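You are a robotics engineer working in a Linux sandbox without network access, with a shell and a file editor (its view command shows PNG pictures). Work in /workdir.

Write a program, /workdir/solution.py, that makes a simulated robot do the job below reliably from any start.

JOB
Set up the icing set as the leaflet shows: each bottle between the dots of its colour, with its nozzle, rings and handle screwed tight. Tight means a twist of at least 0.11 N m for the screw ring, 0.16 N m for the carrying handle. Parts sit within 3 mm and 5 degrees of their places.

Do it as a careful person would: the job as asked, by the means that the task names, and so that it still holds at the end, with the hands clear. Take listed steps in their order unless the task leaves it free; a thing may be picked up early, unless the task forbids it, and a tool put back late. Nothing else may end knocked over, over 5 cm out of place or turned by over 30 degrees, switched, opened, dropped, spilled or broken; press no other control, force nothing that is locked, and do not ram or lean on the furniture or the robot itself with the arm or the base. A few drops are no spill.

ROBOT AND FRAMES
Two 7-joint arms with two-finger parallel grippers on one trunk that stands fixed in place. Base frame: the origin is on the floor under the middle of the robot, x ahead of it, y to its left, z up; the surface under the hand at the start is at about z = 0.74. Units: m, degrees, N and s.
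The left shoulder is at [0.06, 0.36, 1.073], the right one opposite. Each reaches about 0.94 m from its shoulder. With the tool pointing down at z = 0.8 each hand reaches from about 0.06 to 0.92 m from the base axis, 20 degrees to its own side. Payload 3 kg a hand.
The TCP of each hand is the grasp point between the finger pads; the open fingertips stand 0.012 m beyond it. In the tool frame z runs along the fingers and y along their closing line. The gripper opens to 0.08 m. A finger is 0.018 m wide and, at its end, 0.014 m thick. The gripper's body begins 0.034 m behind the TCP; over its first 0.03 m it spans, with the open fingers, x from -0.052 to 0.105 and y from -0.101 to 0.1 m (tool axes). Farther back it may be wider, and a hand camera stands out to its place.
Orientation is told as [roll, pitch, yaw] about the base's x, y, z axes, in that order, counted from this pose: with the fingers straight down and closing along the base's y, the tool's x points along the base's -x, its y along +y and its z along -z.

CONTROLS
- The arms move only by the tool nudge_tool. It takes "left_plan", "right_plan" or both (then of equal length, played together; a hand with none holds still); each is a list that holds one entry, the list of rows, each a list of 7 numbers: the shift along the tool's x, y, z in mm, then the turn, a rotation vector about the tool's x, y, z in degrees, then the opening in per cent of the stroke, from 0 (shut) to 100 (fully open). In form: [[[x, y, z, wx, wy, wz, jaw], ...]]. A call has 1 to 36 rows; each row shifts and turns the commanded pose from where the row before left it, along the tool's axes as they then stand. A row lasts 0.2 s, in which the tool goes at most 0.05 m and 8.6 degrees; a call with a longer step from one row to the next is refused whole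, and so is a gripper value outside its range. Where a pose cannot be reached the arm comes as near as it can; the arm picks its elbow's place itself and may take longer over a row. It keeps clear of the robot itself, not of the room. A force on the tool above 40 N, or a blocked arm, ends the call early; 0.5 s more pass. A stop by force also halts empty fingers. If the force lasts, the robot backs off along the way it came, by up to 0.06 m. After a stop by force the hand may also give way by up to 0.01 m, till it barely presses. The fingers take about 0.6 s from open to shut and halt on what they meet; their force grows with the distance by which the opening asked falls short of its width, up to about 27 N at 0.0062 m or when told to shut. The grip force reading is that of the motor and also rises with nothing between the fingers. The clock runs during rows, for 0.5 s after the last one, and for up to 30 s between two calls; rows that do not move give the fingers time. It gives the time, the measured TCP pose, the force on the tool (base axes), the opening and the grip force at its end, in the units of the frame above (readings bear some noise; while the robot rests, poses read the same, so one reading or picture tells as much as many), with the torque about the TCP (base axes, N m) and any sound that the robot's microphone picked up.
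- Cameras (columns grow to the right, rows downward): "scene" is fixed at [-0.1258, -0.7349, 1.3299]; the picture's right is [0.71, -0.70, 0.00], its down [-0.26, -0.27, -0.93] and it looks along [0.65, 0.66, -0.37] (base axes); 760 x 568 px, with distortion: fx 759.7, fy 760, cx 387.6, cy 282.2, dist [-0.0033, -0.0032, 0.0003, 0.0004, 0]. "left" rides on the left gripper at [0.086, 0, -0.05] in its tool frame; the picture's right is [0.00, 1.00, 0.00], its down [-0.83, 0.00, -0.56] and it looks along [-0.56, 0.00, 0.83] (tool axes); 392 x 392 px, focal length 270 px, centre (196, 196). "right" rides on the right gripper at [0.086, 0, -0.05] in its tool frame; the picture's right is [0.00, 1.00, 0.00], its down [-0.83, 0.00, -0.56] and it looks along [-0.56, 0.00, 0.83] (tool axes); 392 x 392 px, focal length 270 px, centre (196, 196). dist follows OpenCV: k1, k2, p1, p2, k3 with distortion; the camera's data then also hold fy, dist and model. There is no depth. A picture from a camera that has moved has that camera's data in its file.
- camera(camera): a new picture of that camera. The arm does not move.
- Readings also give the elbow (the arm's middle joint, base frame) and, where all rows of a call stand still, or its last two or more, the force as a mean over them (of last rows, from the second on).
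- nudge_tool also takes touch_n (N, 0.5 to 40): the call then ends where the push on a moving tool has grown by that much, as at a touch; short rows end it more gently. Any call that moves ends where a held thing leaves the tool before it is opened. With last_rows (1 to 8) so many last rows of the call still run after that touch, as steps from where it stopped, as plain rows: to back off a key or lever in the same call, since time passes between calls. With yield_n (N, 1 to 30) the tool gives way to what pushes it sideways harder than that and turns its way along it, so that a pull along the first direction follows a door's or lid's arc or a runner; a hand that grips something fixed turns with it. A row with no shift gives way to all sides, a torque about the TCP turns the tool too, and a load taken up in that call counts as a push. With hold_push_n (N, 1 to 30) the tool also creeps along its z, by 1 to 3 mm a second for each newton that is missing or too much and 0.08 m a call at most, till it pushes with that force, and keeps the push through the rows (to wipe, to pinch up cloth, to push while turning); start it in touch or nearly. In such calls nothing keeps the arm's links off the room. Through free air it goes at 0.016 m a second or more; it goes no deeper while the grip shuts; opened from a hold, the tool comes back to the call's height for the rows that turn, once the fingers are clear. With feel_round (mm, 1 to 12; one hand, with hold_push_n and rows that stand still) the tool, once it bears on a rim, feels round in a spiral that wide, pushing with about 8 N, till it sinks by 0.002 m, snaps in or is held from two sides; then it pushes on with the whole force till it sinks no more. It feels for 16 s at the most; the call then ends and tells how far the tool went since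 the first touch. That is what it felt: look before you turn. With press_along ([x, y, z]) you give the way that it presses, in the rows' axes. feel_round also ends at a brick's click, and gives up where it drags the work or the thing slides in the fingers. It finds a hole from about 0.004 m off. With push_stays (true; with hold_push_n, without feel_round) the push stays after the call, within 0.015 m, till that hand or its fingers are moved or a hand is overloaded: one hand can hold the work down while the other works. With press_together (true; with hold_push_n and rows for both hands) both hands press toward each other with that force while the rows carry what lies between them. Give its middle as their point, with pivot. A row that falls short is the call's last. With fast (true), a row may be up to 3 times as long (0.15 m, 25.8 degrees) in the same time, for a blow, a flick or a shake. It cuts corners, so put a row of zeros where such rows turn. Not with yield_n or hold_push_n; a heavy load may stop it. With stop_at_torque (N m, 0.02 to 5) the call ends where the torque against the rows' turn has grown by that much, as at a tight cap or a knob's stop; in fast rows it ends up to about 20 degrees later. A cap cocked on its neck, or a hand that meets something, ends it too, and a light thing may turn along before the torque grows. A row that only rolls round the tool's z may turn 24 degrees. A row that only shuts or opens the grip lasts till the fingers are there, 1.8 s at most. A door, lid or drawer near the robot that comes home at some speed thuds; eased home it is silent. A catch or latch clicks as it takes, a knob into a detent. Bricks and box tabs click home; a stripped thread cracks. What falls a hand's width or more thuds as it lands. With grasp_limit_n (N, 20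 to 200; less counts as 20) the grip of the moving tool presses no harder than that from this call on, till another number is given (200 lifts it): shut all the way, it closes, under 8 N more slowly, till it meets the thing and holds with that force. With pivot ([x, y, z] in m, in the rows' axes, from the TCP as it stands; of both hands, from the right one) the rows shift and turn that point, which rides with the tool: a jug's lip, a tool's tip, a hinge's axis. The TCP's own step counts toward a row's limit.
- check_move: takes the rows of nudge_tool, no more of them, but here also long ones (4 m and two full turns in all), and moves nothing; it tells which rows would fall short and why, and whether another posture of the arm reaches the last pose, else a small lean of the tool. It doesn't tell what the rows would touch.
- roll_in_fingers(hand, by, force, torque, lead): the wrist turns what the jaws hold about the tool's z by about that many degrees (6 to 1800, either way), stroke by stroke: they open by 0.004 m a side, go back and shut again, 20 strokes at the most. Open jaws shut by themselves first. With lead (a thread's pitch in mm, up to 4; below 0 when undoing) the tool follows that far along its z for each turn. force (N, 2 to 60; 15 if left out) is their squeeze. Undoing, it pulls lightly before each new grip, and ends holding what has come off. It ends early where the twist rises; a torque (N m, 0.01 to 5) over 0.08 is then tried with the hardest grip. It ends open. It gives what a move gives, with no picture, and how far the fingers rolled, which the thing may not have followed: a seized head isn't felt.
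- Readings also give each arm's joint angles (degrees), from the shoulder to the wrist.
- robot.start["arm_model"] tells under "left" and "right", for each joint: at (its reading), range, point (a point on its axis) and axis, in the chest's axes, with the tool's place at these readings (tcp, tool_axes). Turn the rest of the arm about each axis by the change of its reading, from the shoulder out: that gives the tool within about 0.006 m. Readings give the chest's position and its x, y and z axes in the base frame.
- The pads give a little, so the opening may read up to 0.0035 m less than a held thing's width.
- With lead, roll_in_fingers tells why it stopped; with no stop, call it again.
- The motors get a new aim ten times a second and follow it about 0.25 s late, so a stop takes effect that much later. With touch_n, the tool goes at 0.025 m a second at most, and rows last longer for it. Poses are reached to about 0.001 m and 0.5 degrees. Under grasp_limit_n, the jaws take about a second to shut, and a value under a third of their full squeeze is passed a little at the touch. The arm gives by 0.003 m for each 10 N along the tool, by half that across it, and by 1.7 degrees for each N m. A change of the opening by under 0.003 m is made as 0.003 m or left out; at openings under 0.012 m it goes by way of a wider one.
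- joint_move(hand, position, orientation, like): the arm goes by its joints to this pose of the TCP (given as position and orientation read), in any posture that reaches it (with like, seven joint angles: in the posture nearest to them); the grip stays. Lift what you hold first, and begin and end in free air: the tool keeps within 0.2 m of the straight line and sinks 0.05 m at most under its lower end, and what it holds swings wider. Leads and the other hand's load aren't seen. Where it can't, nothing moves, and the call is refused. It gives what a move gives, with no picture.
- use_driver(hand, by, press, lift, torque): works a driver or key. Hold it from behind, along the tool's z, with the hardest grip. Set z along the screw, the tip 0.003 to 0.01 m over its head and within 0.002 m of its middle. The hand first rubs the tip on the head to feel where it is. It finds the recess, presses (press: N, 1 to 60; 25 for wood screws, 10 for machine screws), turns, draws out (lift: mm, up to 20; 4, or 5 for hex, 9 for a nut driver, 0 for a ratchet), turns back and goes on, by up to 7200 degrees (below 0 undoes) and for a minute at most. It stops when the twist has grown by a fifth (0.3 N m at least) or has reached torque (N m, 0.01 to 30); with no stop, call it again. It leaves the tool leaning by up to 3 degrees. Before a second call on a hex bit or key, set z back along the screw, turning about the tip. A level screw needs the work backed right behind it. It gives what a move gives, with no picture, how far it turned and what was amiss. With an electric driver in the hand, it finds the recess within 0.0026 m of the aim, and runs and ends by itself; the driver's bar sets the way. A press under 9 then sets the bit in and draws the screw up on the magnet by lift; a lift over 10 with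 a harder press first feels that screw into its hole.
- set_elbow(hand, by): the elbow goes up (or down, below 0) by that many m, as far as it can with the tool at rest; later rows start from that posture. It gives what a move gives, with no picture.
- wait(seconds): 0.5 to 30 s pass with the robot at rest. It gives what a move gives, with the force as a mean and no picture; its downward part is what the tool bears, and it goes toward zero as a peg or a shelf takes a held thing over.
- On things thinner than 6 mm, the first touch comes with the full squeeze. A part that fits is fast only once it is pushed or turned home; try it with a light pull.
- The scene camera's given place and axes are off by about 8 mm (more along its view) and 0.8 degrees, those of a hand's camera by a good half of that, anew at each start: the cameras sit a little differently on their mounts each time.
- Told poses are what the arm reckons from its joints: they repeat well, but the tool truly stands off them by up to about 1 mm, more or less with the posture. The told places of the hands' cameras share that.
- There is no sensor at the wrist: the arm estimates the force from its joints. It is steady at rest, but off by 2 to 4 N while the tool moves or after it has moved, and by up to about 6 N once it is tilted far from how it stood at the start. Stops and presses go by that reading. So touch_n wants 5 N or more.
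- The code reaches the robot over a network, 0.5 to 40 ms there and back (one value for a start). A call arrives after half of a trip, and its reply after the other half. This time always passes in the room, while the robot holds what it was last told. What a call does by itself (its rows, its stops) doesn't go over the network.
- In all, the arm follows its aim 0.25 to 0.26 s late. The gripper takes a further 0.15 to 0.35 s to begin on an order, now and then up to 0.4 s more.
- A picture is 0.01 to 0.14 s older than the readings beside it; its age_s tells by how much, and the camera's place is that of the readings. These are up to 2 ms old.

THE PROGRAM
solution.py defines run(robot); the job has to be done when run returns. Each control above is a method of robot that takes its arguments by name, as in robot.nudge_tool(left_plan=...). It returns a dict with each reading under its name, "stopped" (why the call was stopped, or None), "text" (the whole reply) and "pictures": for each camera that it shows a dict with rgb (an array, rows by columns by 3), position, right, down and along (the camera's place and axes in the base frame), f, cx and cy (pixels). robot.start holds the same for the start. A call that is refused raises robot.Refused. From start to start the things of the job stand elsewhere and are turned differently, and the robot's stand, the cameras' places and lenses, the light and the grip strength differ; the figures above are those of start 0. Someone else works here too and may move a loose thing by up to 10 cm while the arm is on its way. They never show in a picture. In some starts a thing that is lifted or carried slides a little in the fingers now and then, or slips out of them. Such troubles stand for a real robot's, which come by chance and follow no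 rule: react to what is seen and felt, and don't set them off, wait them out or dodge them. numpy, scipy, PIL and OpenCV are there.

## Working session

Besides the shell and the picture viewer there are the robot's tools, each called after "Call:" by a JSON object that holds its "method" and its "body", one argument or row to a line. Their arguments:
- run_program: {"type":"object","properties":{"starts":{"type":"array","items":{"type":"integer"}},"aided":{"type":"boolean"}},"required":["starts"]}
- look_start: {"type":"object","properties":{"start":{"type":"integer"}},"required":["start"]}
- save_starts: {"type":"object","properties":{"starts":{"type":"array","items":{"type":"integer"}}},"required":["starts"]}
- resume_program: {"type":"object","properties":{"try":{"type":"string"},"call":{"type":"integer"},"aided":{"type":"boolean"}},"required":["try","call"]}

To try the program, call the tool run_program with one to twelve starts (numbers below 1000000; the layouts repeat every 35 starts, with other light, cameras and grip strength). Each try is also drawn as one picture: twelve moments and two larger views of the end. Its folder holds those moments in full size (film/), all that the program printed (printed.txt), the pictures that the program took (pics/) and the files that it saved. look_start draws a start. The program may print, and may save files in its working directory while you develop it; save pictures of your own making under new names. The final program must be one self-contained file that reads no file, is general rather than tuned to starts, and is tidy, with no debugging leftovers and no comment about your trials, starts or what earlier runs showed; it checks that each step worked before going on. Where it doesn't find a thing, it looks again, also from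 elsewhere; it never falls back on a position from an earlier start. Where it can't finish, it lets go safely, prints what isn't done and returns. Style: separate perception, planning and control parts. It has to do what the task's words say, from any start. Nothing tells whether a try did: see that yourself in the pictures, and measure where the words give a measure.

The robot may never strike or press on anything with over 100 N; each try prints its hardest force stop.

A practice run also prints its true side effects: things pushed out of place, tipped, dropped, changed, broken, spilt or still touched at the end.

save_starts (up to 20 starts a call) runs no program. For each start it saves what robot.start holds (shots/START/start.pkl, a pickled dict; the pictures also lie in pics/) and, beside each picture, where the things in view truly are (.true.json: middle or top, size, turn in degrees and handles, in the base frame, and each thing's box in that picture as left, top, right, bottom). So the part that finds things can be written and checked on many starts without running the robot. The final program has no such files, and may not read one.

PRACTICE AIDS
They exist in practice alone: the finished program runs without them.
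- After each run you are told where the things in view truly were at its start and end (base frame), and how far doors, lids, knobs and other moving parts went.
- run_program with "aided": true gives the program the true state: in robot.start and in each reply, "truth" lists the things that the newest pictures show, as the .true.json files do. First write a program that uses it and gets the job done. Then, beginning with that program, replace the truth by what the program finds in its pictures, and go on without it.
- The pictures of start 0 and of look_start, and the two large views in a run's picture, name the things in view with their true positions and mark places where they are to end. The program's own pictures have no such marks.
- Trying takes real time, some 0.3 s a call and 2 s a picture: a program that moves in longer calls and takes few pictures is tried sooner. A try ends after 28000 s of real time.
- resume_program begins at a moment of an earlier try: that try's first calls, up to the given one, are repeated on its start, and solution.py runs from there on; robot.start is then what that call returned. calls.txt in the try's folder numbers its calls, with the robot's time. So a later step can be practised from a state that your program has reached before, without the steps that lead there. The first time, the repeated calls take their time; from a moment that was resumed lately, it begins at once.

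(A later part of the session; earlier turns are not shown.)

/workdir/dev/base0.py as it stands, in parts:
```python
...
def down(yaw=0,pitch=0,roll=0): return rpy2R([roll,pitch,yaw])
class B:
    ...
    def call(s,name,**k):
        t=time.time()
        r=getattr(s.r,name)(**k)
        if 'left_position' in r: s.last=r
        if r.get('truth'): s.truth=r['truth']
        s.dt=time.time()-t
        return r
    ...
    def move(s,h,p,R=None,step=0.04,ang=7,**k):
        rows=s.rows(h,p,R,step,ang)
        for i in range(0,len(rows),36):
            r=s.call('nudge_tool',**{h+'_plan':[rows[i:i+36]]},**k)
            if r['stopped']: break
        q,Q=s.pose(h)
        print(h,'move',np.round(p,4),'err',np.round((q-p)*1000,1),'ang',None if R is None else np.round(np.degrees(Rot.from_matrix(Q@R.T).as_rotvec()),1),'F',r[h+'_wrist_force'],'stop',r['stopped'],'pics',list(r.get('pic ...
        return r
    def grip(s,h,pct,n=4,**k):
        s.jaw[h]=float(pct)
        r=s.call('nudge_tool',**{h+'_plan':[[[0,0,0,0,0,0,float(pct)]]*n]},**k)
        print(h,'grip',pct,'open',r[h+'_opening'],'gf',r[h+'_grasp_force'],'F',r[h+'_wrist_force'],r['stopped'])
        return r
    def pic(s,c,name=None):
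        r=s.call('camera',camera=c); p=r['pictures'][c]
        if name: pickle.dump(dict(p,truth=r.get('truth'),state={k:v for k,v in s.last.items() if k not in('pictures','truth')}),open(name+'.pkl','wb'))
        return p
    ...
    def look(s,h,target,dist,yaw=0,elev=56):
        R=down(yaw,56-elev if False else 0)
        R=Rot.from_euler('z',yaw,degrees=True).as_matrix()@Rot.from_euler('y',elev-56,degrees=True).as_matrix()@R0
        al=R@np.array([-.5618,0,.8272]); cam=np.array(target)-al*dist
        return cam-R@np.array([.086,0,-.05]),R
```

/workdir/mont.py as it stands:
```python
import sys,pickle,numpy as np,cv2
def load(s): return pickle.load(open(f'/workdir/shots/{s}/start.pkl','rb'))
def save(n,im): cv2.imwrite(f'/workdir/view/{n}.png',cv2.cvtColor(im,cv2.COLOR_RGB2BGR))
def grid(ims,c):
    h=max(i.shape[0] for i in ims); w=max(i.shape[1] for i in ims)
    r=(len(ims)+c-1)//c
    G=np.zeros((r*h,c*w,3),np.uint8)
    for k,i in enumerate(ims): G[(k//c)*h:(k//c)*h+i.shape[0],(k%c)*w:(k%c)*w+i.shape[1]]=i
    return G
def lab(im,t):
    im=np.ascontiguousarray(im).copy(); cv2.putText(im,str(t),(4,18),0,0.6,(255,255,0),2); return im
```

View /workdir/view/a.png

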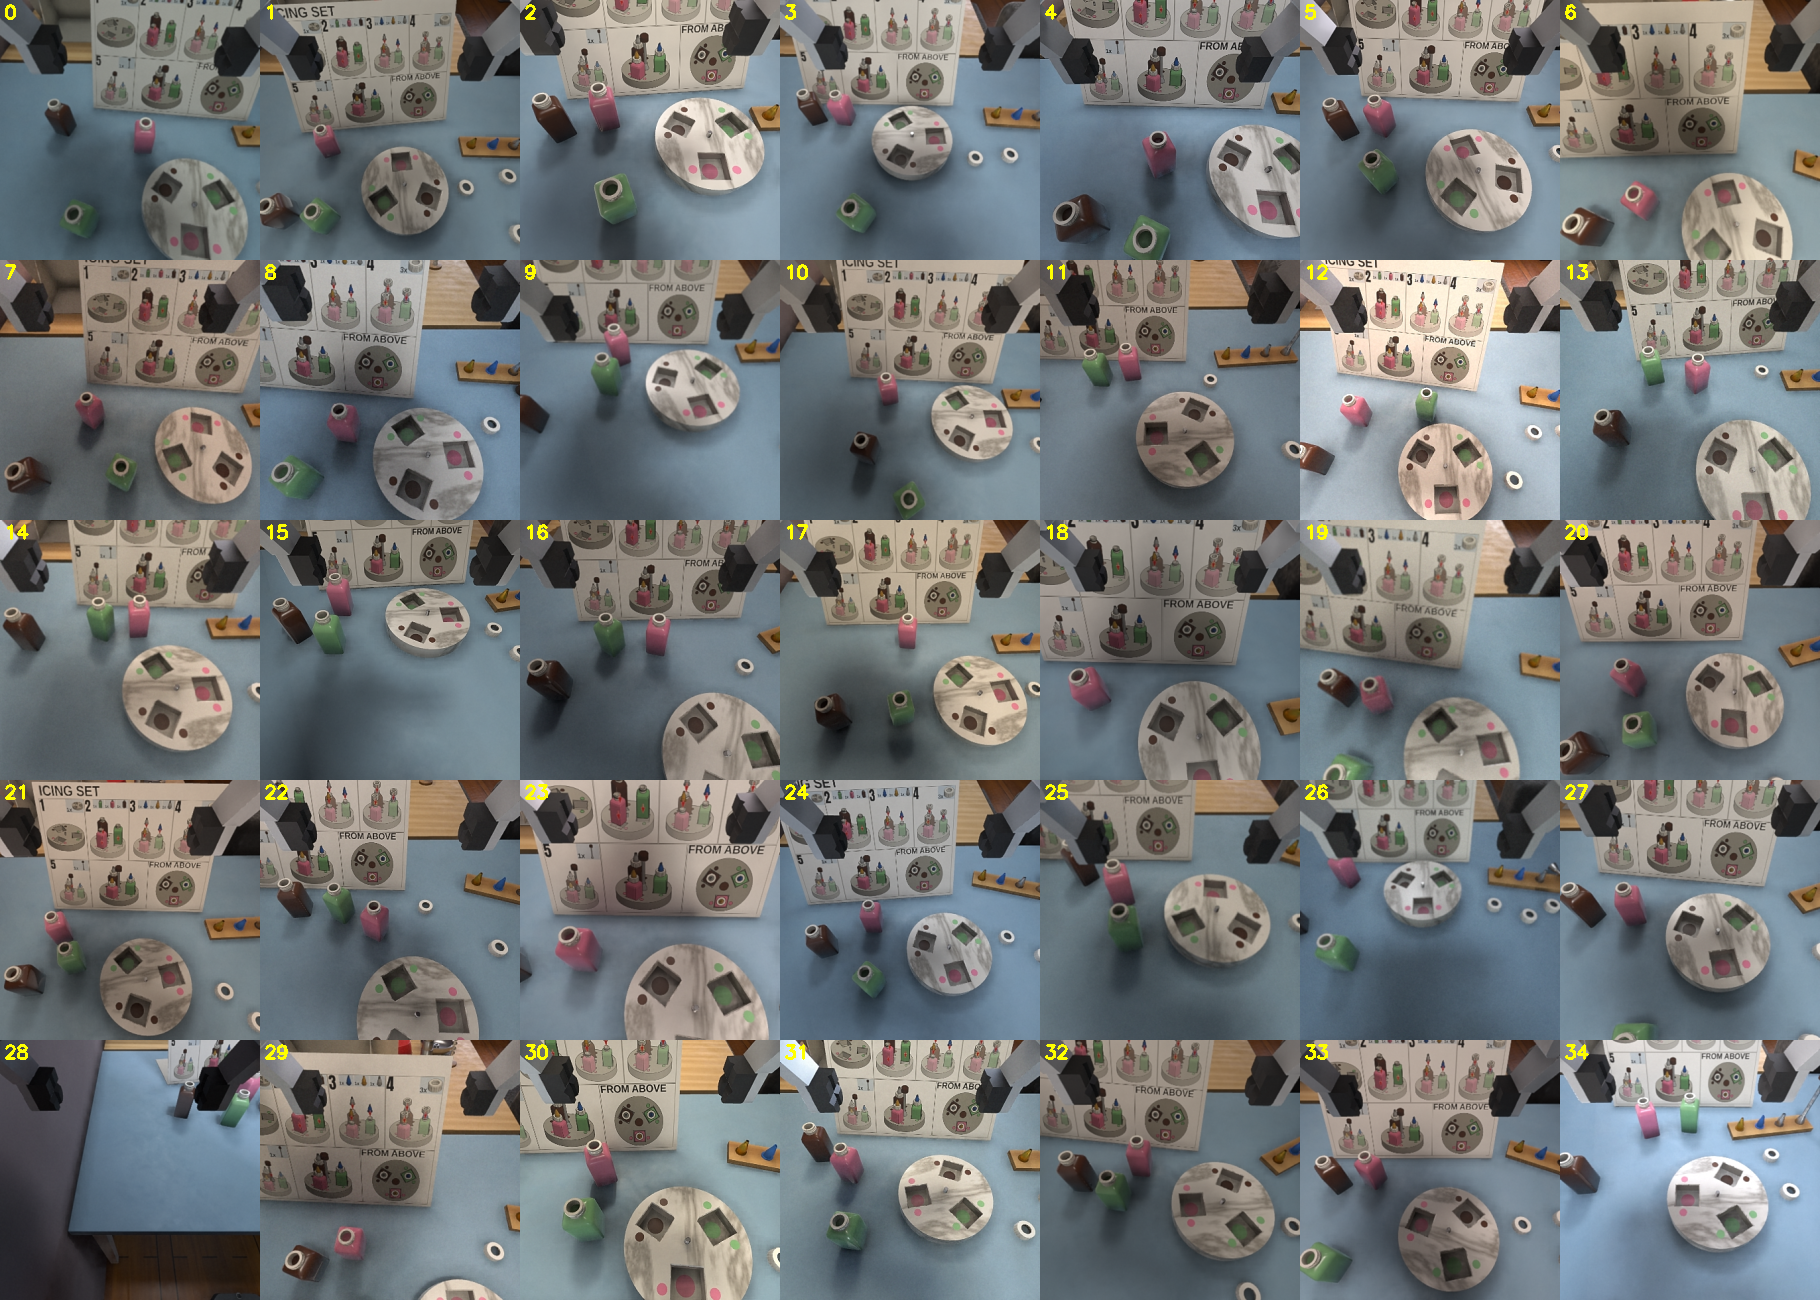

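View /workdir/view/b.png

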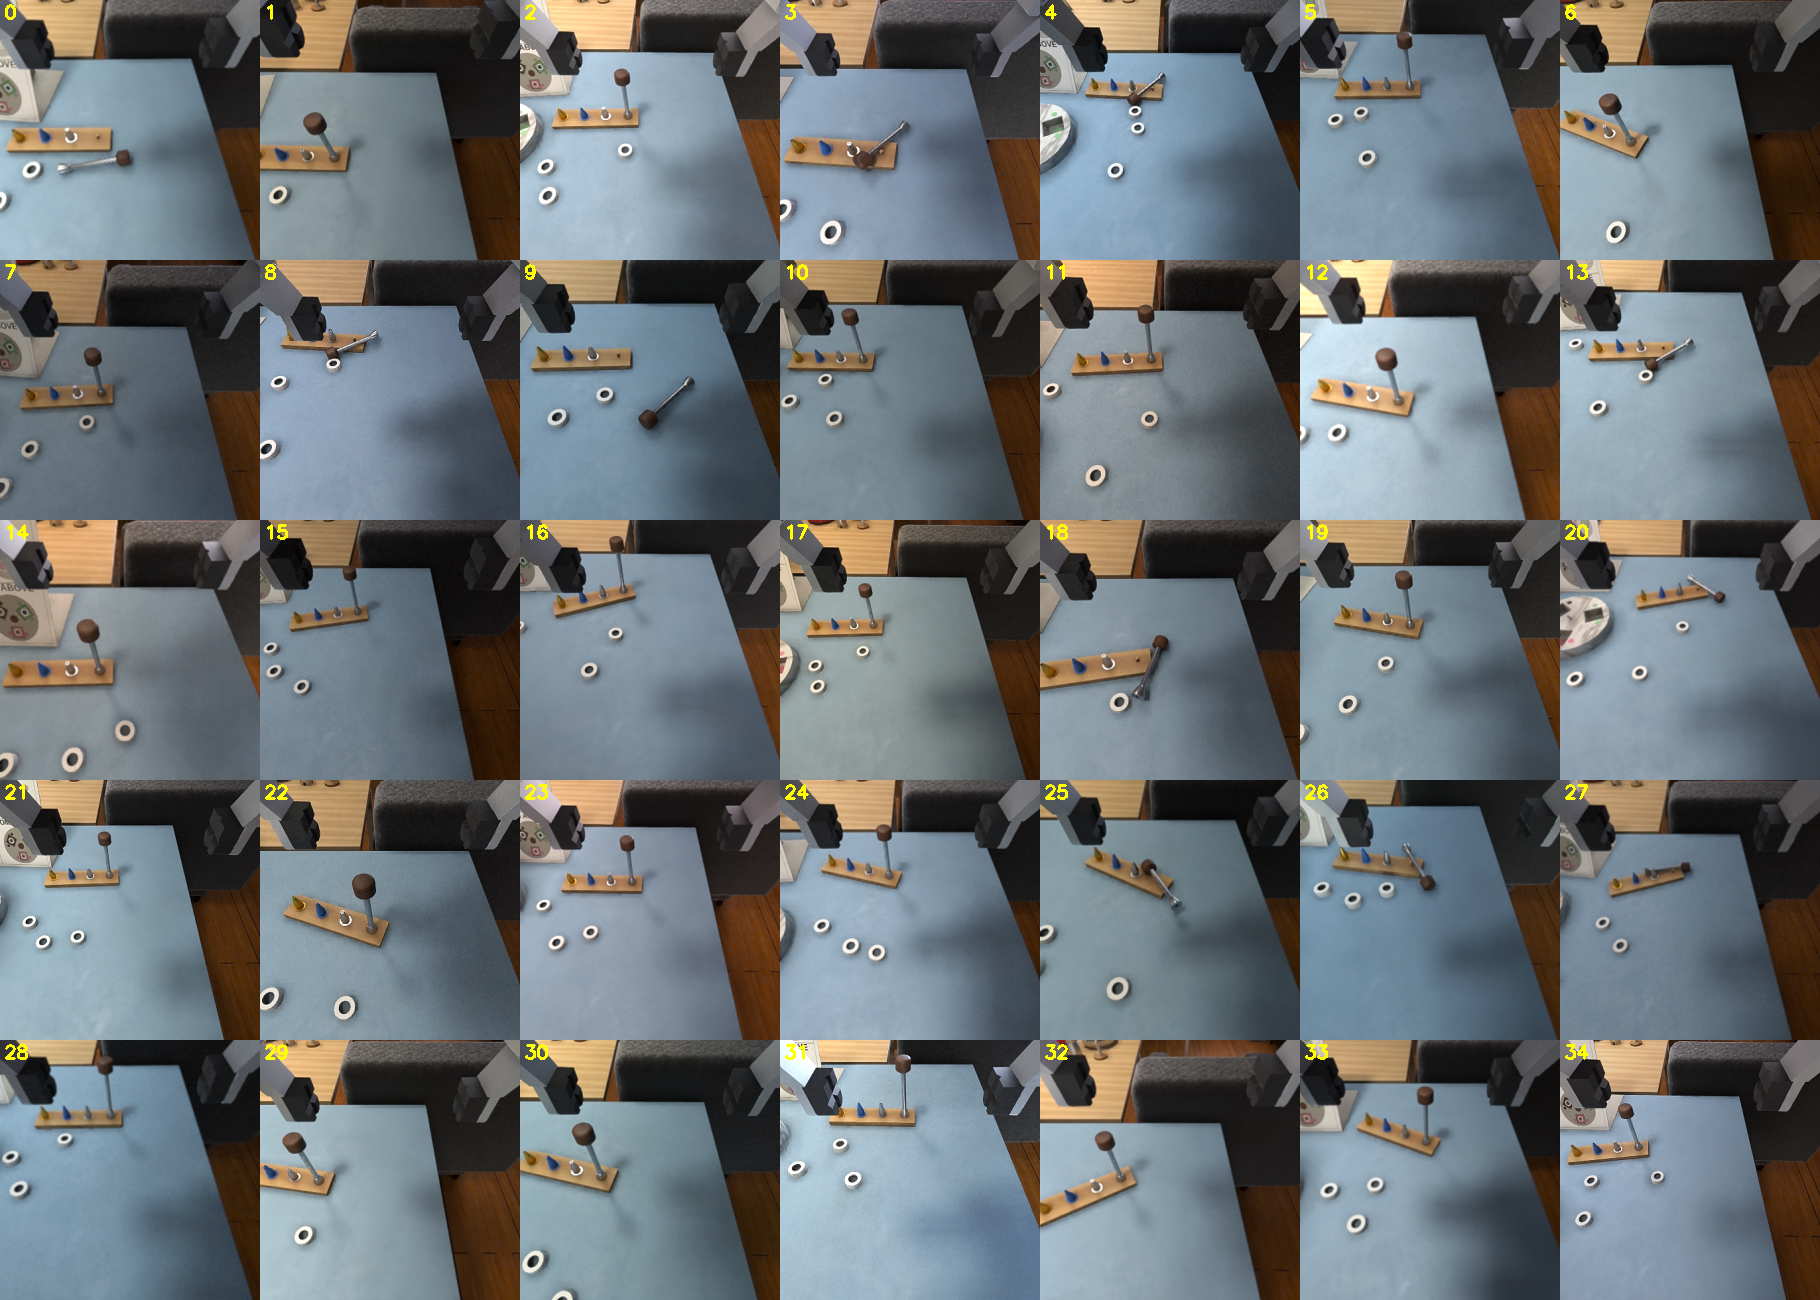

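```bash
cd /workdir; cat dev/base0.py > solution.py; cat >> solution.py <<'EOF'
def run(robot):
    b=B(robot)
    TT=b.truth
    T={t['name']:np.array(t['centre']) for t in b.truth}
    c=T['marble caddy']+[0,0,.01]
    k=0
    for h,views in (('left',[(0,80,.26),(-60,70,.26),(-120,65,.26),(-170,60,.27),(-80,60,.26),(0,56,.24),(60,60,.26),(0,75,.2)]),('right',[(30,60,.28),(0,56,.3),(60,56,.3),(100,60,.27),(40,75,.26)])):
        for yaw,el,d in views:
            b.move(h,*b.look(h,c,d,yaw=yaw,elev=el)); b.pic(h,'c%s%d'%(h[0],k)); k+=1
        if h=='left':
            b.move(h,[.45,.4,1.0],down())
            g=T['green icing bottle']
            b.move(h,*b.look(h,g+[0,0,.01],.2,yaw=-35,elev=35)); b.pic(h,'bot0')
            b.move(h,[.45,.4,1.0],down())
            b.move(h,*b.look(h,g+[0,0,.04],.15,yaw=-35,elev=70)); b.pic(h,'bot1')
            b.move(h,[.4,.5,1.05],down())
    h='right'
    b.move(h,[.45,-.1,1.0],down())
    hd=T['carrying handle']
    b.move(h,*b.look(h,hd+[0,0,.0],.22,yaw=0,elev=30)); b.pic(h,'hd0')
    b.move(h,*b.look(h,hd+[0,0,-.06],.17,yaw=0,elev=35)); b.pic(h,'hd1')
    b.move(h,*b.look(h,hd+[0,0,.06],.15,yaw=0,elev=20)); b.pic(h,'hd2')
    b.move(h,[.45,-.1,1.0],down())
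    n=T['blue leaf nozzle']
    b.move(h,*b.look(h,n,.15,yaw=0,elev=35)); b.pic(h,'nz0')
    b.move(h,[.5,-.05,.95],down())
    n=[np.array(t['centre']) for t in TT if 'ring' in t['name']][1]
    b.move(h,*b.look(h,n,.12,yaw=0,elev=45)); b.pic(h,'rg0')
    b.move(h,*b.look(h,n,.12,yaw=0,elev=80)); b.pic(h,'rg1')
    b.move(h,[.45,-.2,1.0],down())
    for j in (50,25,0):
        b.grip(h,j); b.pic(h,'jaw%d'%j)
    r=b.call('check_move',right_plan=[[[-400,0,0,0,0,0,0],[0,0,100,0,0,0,0]]]); print(r)
EOF
```

```text
(no output)
```

Call:
{"method": "run_program", "body": {
  "starts": [1],
  "aided": true
}}

```text
start 1: the program ran to its end; ended at 63 s after 56 calls; force stops 0; side effects: none; picture: runs/005_start1/film.png
truly, at the start (base frame, m): marble caddy middle [0.567, 0.215, 0.764], turned 95.0 degrees; chocolate icing bottle middle [0.51, 0.466, 0.789], turned -53.0 degrees; silver star nozzle middle [0.676, -0.076, 0.767], turned -91.0 degrees; pink icing bottle middle [0.672, 0.405, 0.789], turned -69.0 degrees; gold round nozzle middle [0.678, 0.034, 0.767], turned -91.0 degrees; green icing bottle middle [0.501, 0.382, 0.789], turned -125.0 degrees; blue leaf nozzle middle [0.677, -0.021, 0.767], turned -91.0 degrees; screw ring middle [0.569, 0.071, 0.747], turned -71.0 degrees; screw ring middle [0.475, -0.018, 0.747], turned -88.0 degrees; screw ring middle [0.596, -0.037, 0.747], turned -70.0 degrees; carrying handle middle [0.675, -0.134, 0.824], turned -91.0 degrees; nozzle rack middle [0.676, -0.051, 0.753], turned -91.0 degrees; icing set leaflet middle [0.843, 0.301, 0.873], turned -83.0 degrees
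truly, at the end (base frame, m): marble caddy middle [0.567, 0.215, 0.764], turned 95.0 degrees; chocolate icing bottle middle [0.51, 0.466, 0.789], turned -53.0 degrees; silver star nozzle middle [0.676, -0.076, 0.767], turned -91.0 degrees; pink icing bottle middle [0.672, 0.405, 0.789], turned -69.0 degrees; gold round nozzle middle [0.678, 0.034, 0.767], turned -91.0 degrees; green icing bottle middle [0.501, 0.382, 0.789], turned -125.0 degrees; blue leaf nozzle middle [0.677, -0.021, 0.767], turned -91.0 degrees; screw ring middle [0.569, 0.071, 0.747], turned -71.0 degrees; screw ring middle [0.475, -0.018, 0.747], turned -88.0 degrees; screw ring middle [0.596, -0.037, 0.747], turned -70.0 degrees; carrying handle middle [0.675, -0.134, 0.824], turned -91.0 degrees; nozzle rack middle [0.676, -0.051, 0.753], turned -91.0 degrees
[-0.5  0.5 -1.9] ang [0.3 0.  0.1] F [-0.6, -1.0, 0.6] stop None pics [] t 55.1 dt1.1
right move [ 0.45 -0.2   1.  ] err [ 0.7 -0.5  0.7] ang [ 0.1 -0.1  0.1] F [0.6, 1.7, 1.5] stop None pics [] t 57.2 dt1.4
right grip 50 open 0.04 gf 0.0 F [0.3, 2.3, 2.2] None
right grip 25 open 0.02 gf 0.2 F [0.4, 2.4, 2.2] None
right grip 0 open 0.0 gf 21.1 F [0.4, 2.3, 2.2] None
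{'stopped': None, 'text': 'right hand would fall short: row 1, 2 (row 1: the arm is stretched; short by 0.013 m and 0.0 degrees; another posture of the arm reaches the last pose)', 'right hand would fall short': 'row 1, 2 (row 1: the arm is stretched; short by 0.013 m and 0.0 degrees; another posture of the arm reaches the last pose)', 'truth': [{'name': 'marble caddy', 'centre': [0.567, 0.215, 0.764], 'size': [0.19, 0.187, 0.049], 'yaw': 95.0, 'tilt': 0, 'foot_top_z': [0.74, 0.789]}, {'name': 'chocolate icing bottle', 'centre': [0.51, 0.466, 0.789], 'size': [0.044, 0.044, 0.098], 'yaw': -53.0, 'tilt': 0, 'foot_top_z': [0.74, 0.838]}, {'name': 'silver star nozzle', 'centre': [0.676, -0.076, 0.767], 'size': [0.024, 0.024, 0.041], 'yaw': -91.0, 'tilt': 0, 'foot_top_z': [0.747, 0.788]}, {'name': 'pink icing bottle', 'centre': [0.672, 0.405, 0.789], 'size': [0.044, 0.044, 0.098], 'yaw': -69.0, 'tilt': 0, 'foot_top_z': [0.74, 0.838]}, {'name': 'gold round nozzle', 'centre': [0.678, 0.034, 0.767], 'size': [0.024, 0.024, 0.041], 'yaw': -91.0, 'tilt': 0, 'foot_top_z': [0.747, 0.788]}, {'name': 'green icing bottle', 'centre': [0.501, 0.382, 0.789], 'size': [0.044, 0.044, 0.098], 'yaw': -125.0, 'tilt': 0, 'foot_top_z': [0.74, 0.838]}, {'name': 'blue leaf nozzle', 'centre': [0.677, -0.021, 0.767], 'size': [0.024, 0.024, 0.041], 'yaw': -91.0, 'tilt': 0, 'foot_top_z': [0.747, 0.788]}, {'name': 'screw ring', 'centre': [0.569, 0.071, 0.747], 'size': [0.034, 0.032, 0.014], 'yaw': -71.0, 'tilt': 0, 'foot_top_z': [0.74, 0.754]}, {'name': 'screw ring', 'centre': [0.475, -0.018, 0.747], 'size': [0.034, 0.032, 0.014], 'yaw': -88.0, 'tilt': 0, 'foot_top_z': [0.74, 0.754]}, {'name': 'screw ring', 'centre': [0.596, -0.037, 0.747], 'size': [0.034, 0.032, 0.014], 'yaw': -70.0, 'tilt': 0, 'foot_top_z':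 [0.74, 0.754]}, {'name': 'carrying handle', 'centre': [0.675, -0.134, 0.824], 'size': [0.032, 0.032, 0.14], 'yaw': -91.0, 'tilt': 0, 'foot_top_z': [0.754, 0.894]}, {'name': 'nozzle rack', 'centre': [0.676, -0.051, 0.753], 'size': [0.22, 0.056, 0.026], 'yaw': -91.0, 'tilt': 0, 'foot_top_z': [0.74, 0.766]}], 'pictures': {}}
```

```bash
cd /workdir; cut -c1-170 runs/005_start1/printed.txt | head -32; python -c "
from mont import *
L=lambda n,f: cv2.resize(pickle.load(open(f'runs/005_start1/{n}.pkl','rb'))['rgb'][::-1,::-1],None,fx=f,fy=f,interpolation=cv2.INTER_CUBIC)
save('a',grid([L(n,.8) for n in ['cl%d'%i for i in range(8)]+['cr%d'%i for i in range(8,13)]+['jaw50','jaw0']],5))
save('b',grid([L(n,1.2) for n in ['bot0','bot1','hd0','hd1','hd2','nz0','rg0','rg1']],4))
"
```

```text
left move [0.5793 0.215  0.9492] err [-0.8  0.1  0.2] ang [-0.2  0.1 -0. ] F [1.9, 0.3, 0.3] stop None pics [] t 1.6 dt1.1
left move [0.5578 0.2309 0.9487] err [ 1.1 -0.2 -0. ] ang [ 0.3 -0.1 -0. ] F [0.3, 0.0, 1.1] stop None pics [] t 3.9 dt1.4
left move [0.5838 0.244  0.9464] err [-0.6 -0.3  0.5] ang [ 0.3 -0.1 -0.1] F [-0.9, -0.5, 0.9] stop None pics [] t 6.3 dt1.5
left move [0.6196 0.2243 0.9515] err [ 0.5  0.3 -0.3] ang [-0.4 -0.2 -0. ] F [-1.8, 0.0, 0.1] stop None pics [] t 8.5 dt1.2
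left move [0.5586 0.2627 0.9429] err [-0.6 -0.2  0.2] ang [-0.1 -0.2  0.2] F [0.9, -2.3, 0.6] stop None pics [] t 11.7 dt2.2
left move [0.5182 0.215  0.9225] err [ 0.   0.1 -0. ] ang [0.2 0.2 0.3] F [1.5, 0.2, -0.8] stop None pics [] t 14.8 dt2.3
left move [0.5428 0.1731 0.9429] err [-0.1  0.3  0. ] ang [-0.1 -0.1 -0.2] F [-0.1, 1.0, 1.9] stop None pics [] t 17.1 dt1.9
left move [0.5797 0.215  0.8917] err [-0.4 -0.6 -0.1] ang [-0.3  0.2 -0.1] F [-0.6, -0.7, 0.3] stop None pics [] t 19.5 dt1.8
left move [0.45 0.4  1.  ] err [-0.4 -0.6  0.9] ang [ 0.2 -0.3  0.2] F [2.2, -1.6, -0.5] stop None pics [] t 21.5 dt1.8
left move [0.447  0.4198 0.8973] err [-0.4  0.5  0.2] ang [ 0.1  0.4 -0.2] F [0.7, -0.5, 1.2] stop None pics [] t 23.4 dt1.7
left move [0.45 0.4  1.  ] err [ 0.2 -0.1 -0.3] ang [ 0.1 -0.2  0. ] F [-0.4, -1.3, -1.1] stop None pics [] t 25.3 dt1.4
left move [0.5171 0.3708 0.9005] err [-0.1 -0.5 -0.4] ang [-0.2  0.1 -0.3] F [1.5, -0.4, 0.9] stop None pics [] t 27.0 dt1.4
left move [0.4  0.5  1.05] err [-1.5 -0.7  0.3] ang [-0.1 -0.   0.2] F [-0.2, -0.3, 0.7] stop None pics [] t 29.0 dt1.1
right move [0.5164 0.1858 0.9601] err [ 1.  -0.5 -0.1] ang [-0.2 -0.  -0.2] F [0.9, 0.7, 0.6] stop None pics [] t 31.9 dt2.6
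right move [0.4845 0.215  0.9722] err [-0.8  0.  -0.2] ang [0.1 0.2 0.2] F [-0.2, 0.6, 0.5] stop None pics [] t 33.5 dt1.2
right move [0.5257 0.1435 0.9722] err [0.1 0.7 0.3] ang [ 0.1 -0.   0.3] F [-1.7, 2.0, 1.6] stop None pics [] t 35.9 dt1.4
right move [0.5763 0.1624 0.9515] err [ 0.  -1.6 -0.3] ang [-0.3 -0.1 -0.4] F [-0.3, 0.0, 4.1] stop None pics [] t 37.6 dt1.0
right move [0.5647 0.213  0.9496] err [  3.5 -20.4  -0. ] ang [ 5.7 -2.2 23.2] F [-0.4, 0.4, -2.4] stop None pics [] t 39.5 dt1.3
right move [ 0.45 -0.1   1.  ] err [0.1 0.2 0. ] ang [ 0.2 -0.1 -0.2] F [-0.3, 0.7, -0.8] stop None pics [] t 42.8 dt2.8
right move [ 0.5834 -0.134   0.9261] err [-0.6  0.   0.5] ang [-0.2  0.3  0. ] F [2.6, 2.9, -2.5] stop None pics [] t 44.3 dt2.1
right move [ 0.6336 -0.134   0.8452] err [0.5 1.  1.1] ang [-0.1 -0.  -0. ] F [-0.1, 0.7, 1.6] stop None pics [] t 45.5 dt0.8
right move [ 0.6329 -0.134   0.9449] err [-0.5 -1.2 -1.7] ang [ 0.3 -0.2  0. ] F [3.1, 0.4, -3.2] stop None pics [] t 46.7 dt1.2
right move [ 0.45 -0.1   1.  ] err [ 0.  -0.2  0.8] ang [ 0.  -0.1  0.2] F [0.1, -0.2, 0.1] stop None pics [] t 48.5 dt1.2
right move [ 0.6521 -0.021   0.8368] err [-0.5 -0.7 -0.2] ang [-0.1  0.2 -0.3] F [1.4, 1.9, 0.7] stop None pics [] t 50.4 dt1.9
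right move [ 0.5  -0.05  0.95] err [ 0.1 -0.5 -1.3] ang [ 0.1 -0.4  0. ] F [-1.4, 1.0, 1.0] stop None pics [] t 52.1 dt1.0
right move [ 0.4838 -0.018   0.7989] err [-0.2 -0.6  1.4] ang [-0.4  0.2 -0.1] F [-0.2, 1.0, 1.0] stop None pics [] t 53.4 dt0.8
right move [ 0.512  -0.018   0.7844] err [-0.5  0.5 -1.9] ang [0.3 0.  0.1] F [-0.6, -1.0, 0.6] stop None pics [] t 55.1 dt1.1
right move [ 0.45 -0.2   1.  ] err [ 0.7 -0.5  0.7] ang [ 0.1 -0.1  0.1] F [0.6, 1.7, 1.5] stop None pics [] t 57.2 dt1.4
right grip 50 open 0.04 gf 0.0 F [0.3, 2.3, 2.2] None
right grip 25 open 0.02 gf 0.2 F [0.4, 2.4, 2.2] None
right grip 0 open 0.0 gf 21.1 F [0.4, 2.3, 2.2] None
{'stopped': None, 'text': 'right hand would fall short: row 1, 2 (row 1: the arm is stretched; short by 0.013 m and 0.0 degrees; another posture of the arm reaches the la
```

View /workdir/view/a.png

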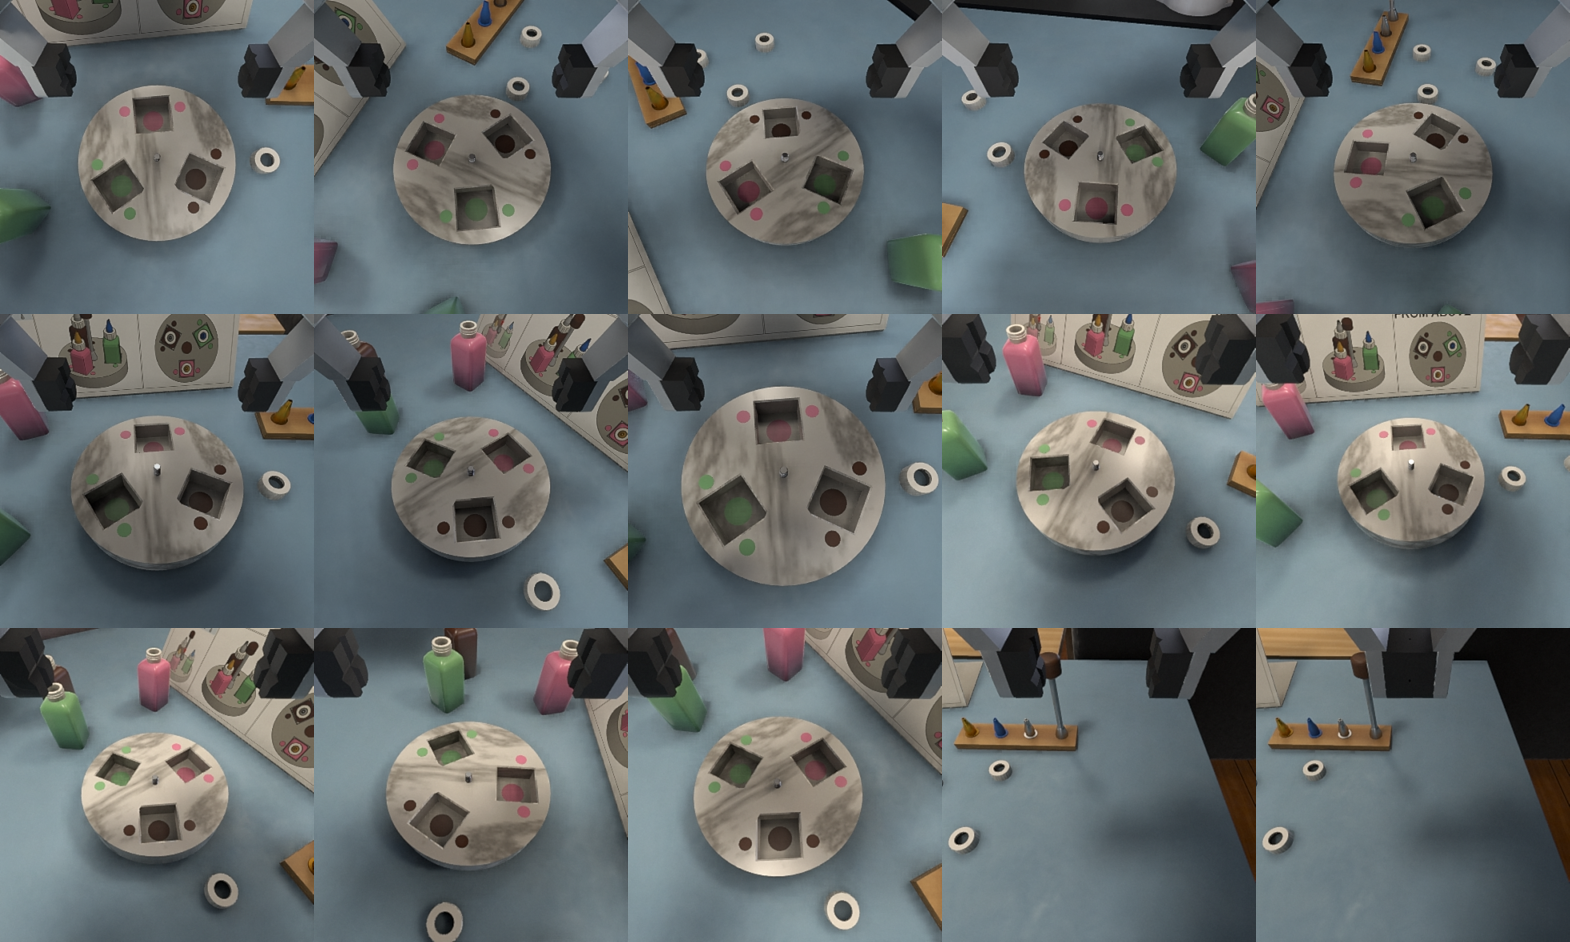

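View /workdir/view/b.png

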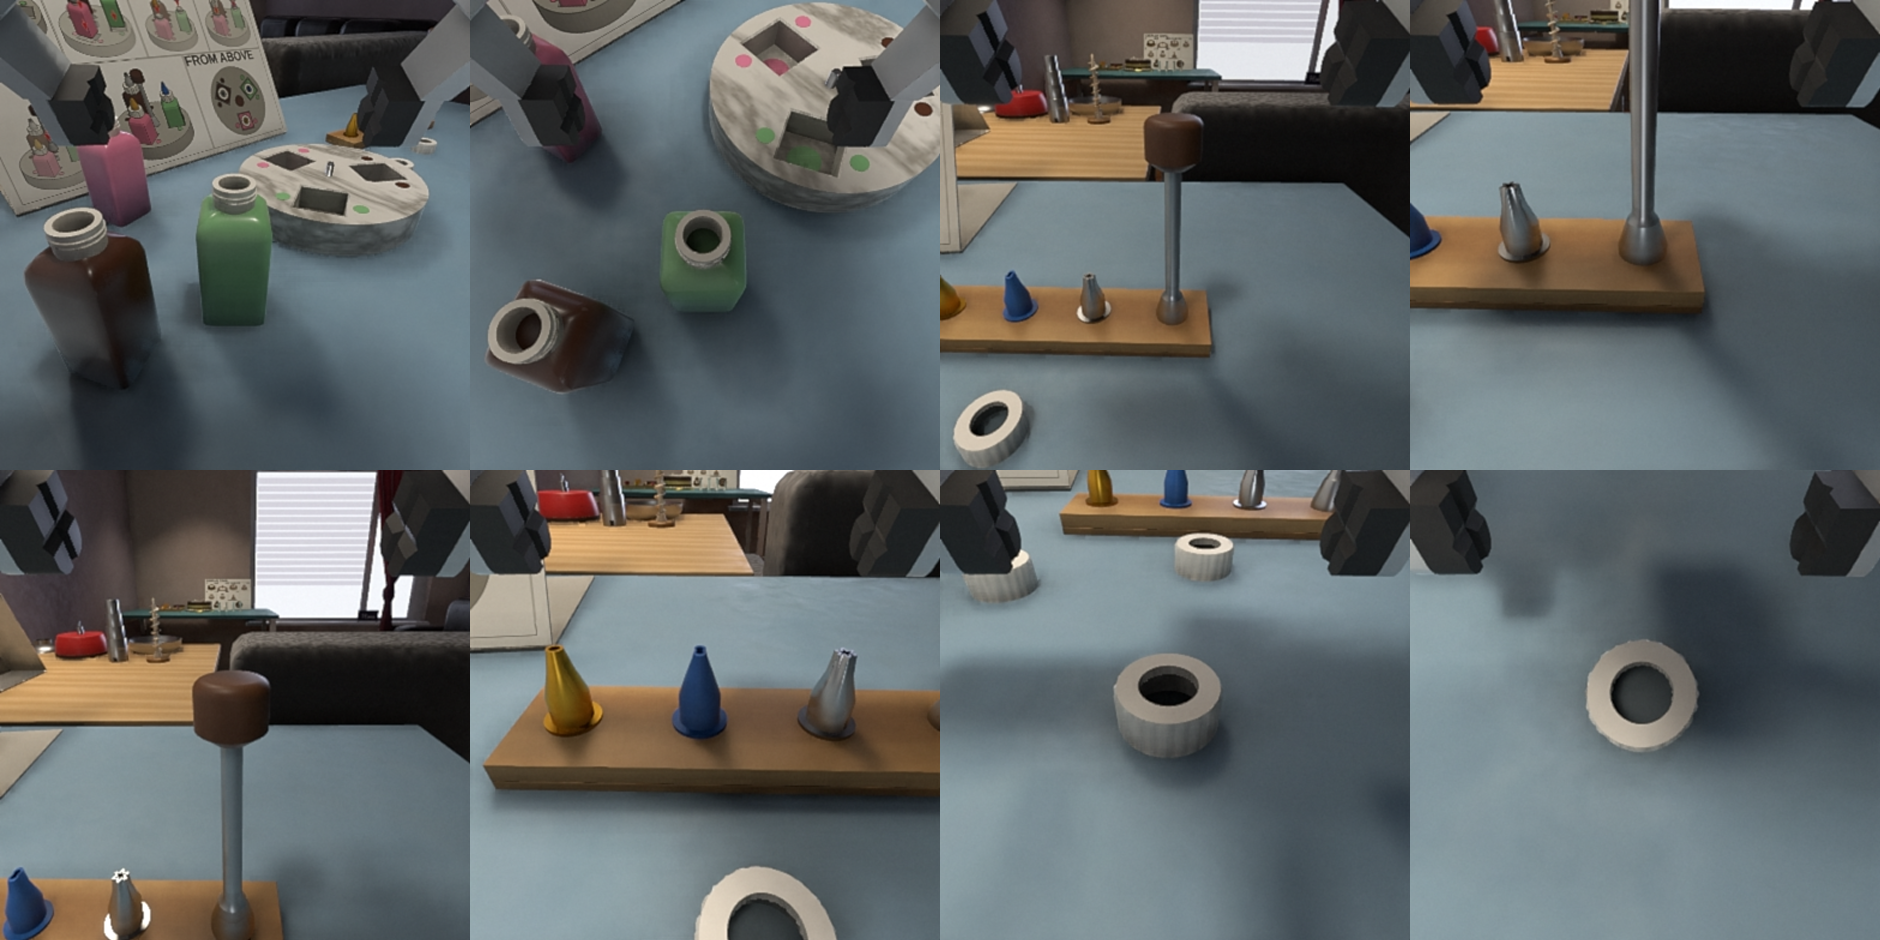

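```bash
cd /workdir; cat > dev/a2.py <<'EOF'
import sys; sys.path.insert(0,'/workdir'); sys.path.insert(0,'/workdir/dev')
from mont import *; from base0 import *
from scipy.optimize import least_squares
from scipy import ndimage as ndi
L=lambda n,r='005': pickle.load(open(f'/workdir/runs/{r}_start1/{n}.pkl','rb'))
def camRt(p,cal=np.zeros(6)):
    R=np.array([p['right'],p['down'],p['along']]).T; u,_,v=np.linalg.svd(R); R=u@v
    return R@Rot.from_rotvec(cal[3:6]).as_matrix(), p['position']+R@cal[:3]
def proj(p,X,cal=np.zeros(6)):
    R,t=camRt(p,cal); q=(X-t)@R
    f=p['f']*(1+(cal[6] if len(cal)>6 else 0)); x=q[...,:2]/q[...,2:]
    if len(cal)>7: x=x*(1+cal[7]*(x**2).sum(-1,keepdims=True))
    return x*f+[p['cx']-.5,p['cy']-.5]
def back(p,uv,z,cal=np.zeros(6)):
    R,t=camRt(p,cal); d=np.c_[(np.atleast_2d(uv)-[p['cx']-.5,p['cy']-.5])/p['f'],np.ones(len(np.atleast_2d(uv)))]@R.T
    return t+d*((z-t[2])/d[:,2])[:,None]
if __name__=='__main__':
    names=['cl%d'%i for i in range(8)]+['cr%d'%i for i in range(8,13)]
    c=np.array([.567,.215,.772])
    D=np.array([c+[*(Rot.from_euler('z',5+120*k,degrees=True).apply([.064,s*.034,0])[:2]),0] for k in range(3) for s in(-1,1)])
    obs=[]
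    for n in names:
        p=L(n); im=p['rgb'].astype(np.float32); lg=np.log(cv2.GaussianBlur(im,(0,0),.6)+4)
        o=[]
        for k,X in enumerate(D):
            uv=proj(p,X)
            a=lg[...,0]-lg[...,1]
            if k//2==1: a=-a
            yy,xx=np.mgrid[:392,:392]
            g=cv2.GaussianBlur(a,(0,0),3)-cv2.GaussianBlur(a,(0,0),7)
            g=np.where(np.hypot(xx-uv[0],yy-uv[1])<13,g,-9); v,u=np.unravel_index(g.argmax(),g.shape); uv=np.array([u,v],float)
            for it in range(3):
                W=back(p,uv,.772)[0]; t=np.arange(32)*np.pi/16; rs=np.arange(0,.0095,.0002)
                P=W+np.stack([np.cos(t),np.sin(t),0*t],1)[:,None]*rs[None,:,None]; q=proj(p,P).astype(np.float32)
                S=cv2.remap(im,q[...,0],q[...,1],cv2.INTER_CUBIC)
                cin=S[:,:12].mean((0,1)); cout=S[:,-5:].mean(1)
                w=((S-cout[:,None])*(cin-cout)[:,None]).sum(-1)/((cin-cout)**2).sum(-1)[:,None]
                r=np.clip(w[:,15:],-.1,1.1).sum(1)*.0002+.0029
                A=np.c_[np.ones(32),np.cos(t),np.sin(t)]; x=least_squares(lambda x:A@x-r,[.007,0,0],loss='cauchy',f_scale=.0003).x
                uv=proj(p,W+[x[1],x[2],0])
            o.append([*uv,x[0]])
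        obs.append(o)
    obs=np.array(obs); print(obs[...,2].mean(1))
    P=[L(n) for n in names]
    for extra in(0,2):
        m=6+extra
        def res(x):
            X=np.c_[x[2*m:2*m+12].reshape(6,2),np.full(6,x[-1])]
            return np.concatenate([(proj(p,X,x[:m] if n[1]=='l' else x[m:2*m])-o[:,:2]).ravel() for p,o,n in zip(P,obs,names)])
        s=least_squares(res,np.r_[np.zeros(2*m),D[:,:2].ravel(),.772],loss='soft_l1',f_scale=.5,x_scale=1e-3)
        x=s.x; print('rms',np.sqrt((s.fun**2).mean())); print(np.round(s.fun.reshape(-1,6,2).mean(1),2).T)
        for k in range(2): print(np.round(x[k*m:k*m+3]*1000,2),np.round(np.degrees(x[k*m+3:k*m+6]),2),x[k*m+6:k*m+m])
        X=x[2*m:2*m+12].reshape(6,2); cc=X.mean(0); print(cc,x[-1]); print(np.round(np.linalg.norm(X-cc,axis=1)*1000,2),np.round(np.degrees(np.arctan2(*(X-cc).T[::-1])),2))
        if extra==0: np.save('/workdir/dev/cal1.npy',x)
EOF
python dev/a2.py
```

```text
[0.0069252  0.00689212 0.00684232 0.00682992 0.00683561 0.00688396
 0.0068388  0.00693399 0.00739004 0.0073401  0.00731558 0.00745801
 0.00735464]
rms 0.535537201050491
[[ 0.88 -0.33  0.07 -0.19  0.17 -0.35  0.05  0.08  0.54  0.03 -0.38  0.35
  -0.57]
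 [-1.09  0.14  0.08 -0.22  0.24 -0.21  0.52  0.05 -0.63  0.69 -0.55 -0.16
   1.21]]
[-0.38  2.79  2.29] [-0.13  0.25 -0.54] []
[-1.6   0.65 20.85] [ 0.67 -0.12 -0.55] []
[0.56687744 0.21485389] 0.7750826830183979
[70.69 70.69 70.64 70.68 70.69 70.68] [ -23.21   34.79   96.81  154.74 -143.2   -85.23]
rms 0.5315135764641937
[[ 0.89 -0.31  0.06 -0.19  0.17 -0.34  0.06  0.06  0.54  0.01 -0.41  0.32
  -0.53]
 [-1.05  0.15  0.08 -0.22  0.23 -0.22  0.53  0.06 -0.65  0.73 -0.5  -0.19
   1.12]]
[-0.3   2.8   1.39] [-0.12  0.23 -0.45] [-0.00462515  0.01201489]
[-1.48  1.5  14.73] [ 0.85 -0.13 -0.46] [1.97361965e-04 2.30202468e-01]
[0.56687268 0.21487038] 0.7749929569416968
[71.24 71.23 71.18 71.18 71.23 71.25] [ -23.29   34.71   96.74  154.63 -143.3   -85.34]
```

```bash
cd /workdir; cat > dev/a3.py <<'EOF'
from a2 import *
x=np.load('/workdir/dev/cal1.npy'); CAL={'l':x[:6],'r':x[6:12]}
def plane(p,cal,o,ex,ey,w,h,res=.0002):
    u,v=np.meshgrid(np.arange(-w,w,res),np.arange(-h,h,res))
    q=proj(p,o+u[...,None]*ex-v[...,None]*ey,cal).astype(np.float32)
    im=cv2.remap(p['rgb'],q[...,0],q[...,1],cv2.INTER_CUBIC)
    H,W=im.shape[:2]; g=im.copy()
    for k in range(-20,21):
        cv2.line(g,(int(W/2+k*.01/res),0),(int(W/2+k*.01/res),H),(255,255,0) if k else (255,0,0),1); cv2.line(g,(0,int(H/2+k*.01/res)),(W,int(H/2+k*.01/res)),(255,255,0) if k else (255,0,0),1)
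    return cv2.addWeighted(im,.75,g,.25,0)
if __name__=='__main__':
    a=np.radians(5.77); ex=np.array([np.cos(a),np.sin(a),0]); ey=np.array([-np.sin(a),np.cos(a),0]); ez=np.array([0,0,1.])
    c=np.array([.56688,.21485,.775])
    A=plane(L('cl7'),CAL['l'],c,ex,ey,.1,.1)
    B_=plane(L('cl7'),CAL['l'],c-[0,0,.026],ex,ey,.1,.1)
    save('a',grid([A,B_],2))
    Y=np.array([0,-1.,0]); a=np.radians(-125); eb=np.array([np.cos(a),np.sin(a),0])
    ims=[plane(L('bot0'),CAL['l'],np.array([.501,.382,.79]),eb,ez,.035,.075),
      plane(L('hd0'),CAL['r'],np.array([.675,-.134,.824]),Y,ez,.03,.075),
      plane(L('hd1'),CAL['r'],np.array([.675,-.134,.824]),Y,ez,.03,.075),
      plane(L('hd2'),CAL['r'],np.array([.675,-.134,.824]),Y,ez,.03,.075),
      grid([plane(L('nz0'),CAL['r'],np.array([.677,-.021,.774]),Y,ez,.02,.025,.00014),plane(L('rg1'),CAL['r'],np.array([.475,-.018,.754]),Y,np.array([1.,0,0]),.02,.025,.00014)],1)]
    save('b',grid(ims,5))
EOF
python dev/a3.py
```

```text
(no output)
```

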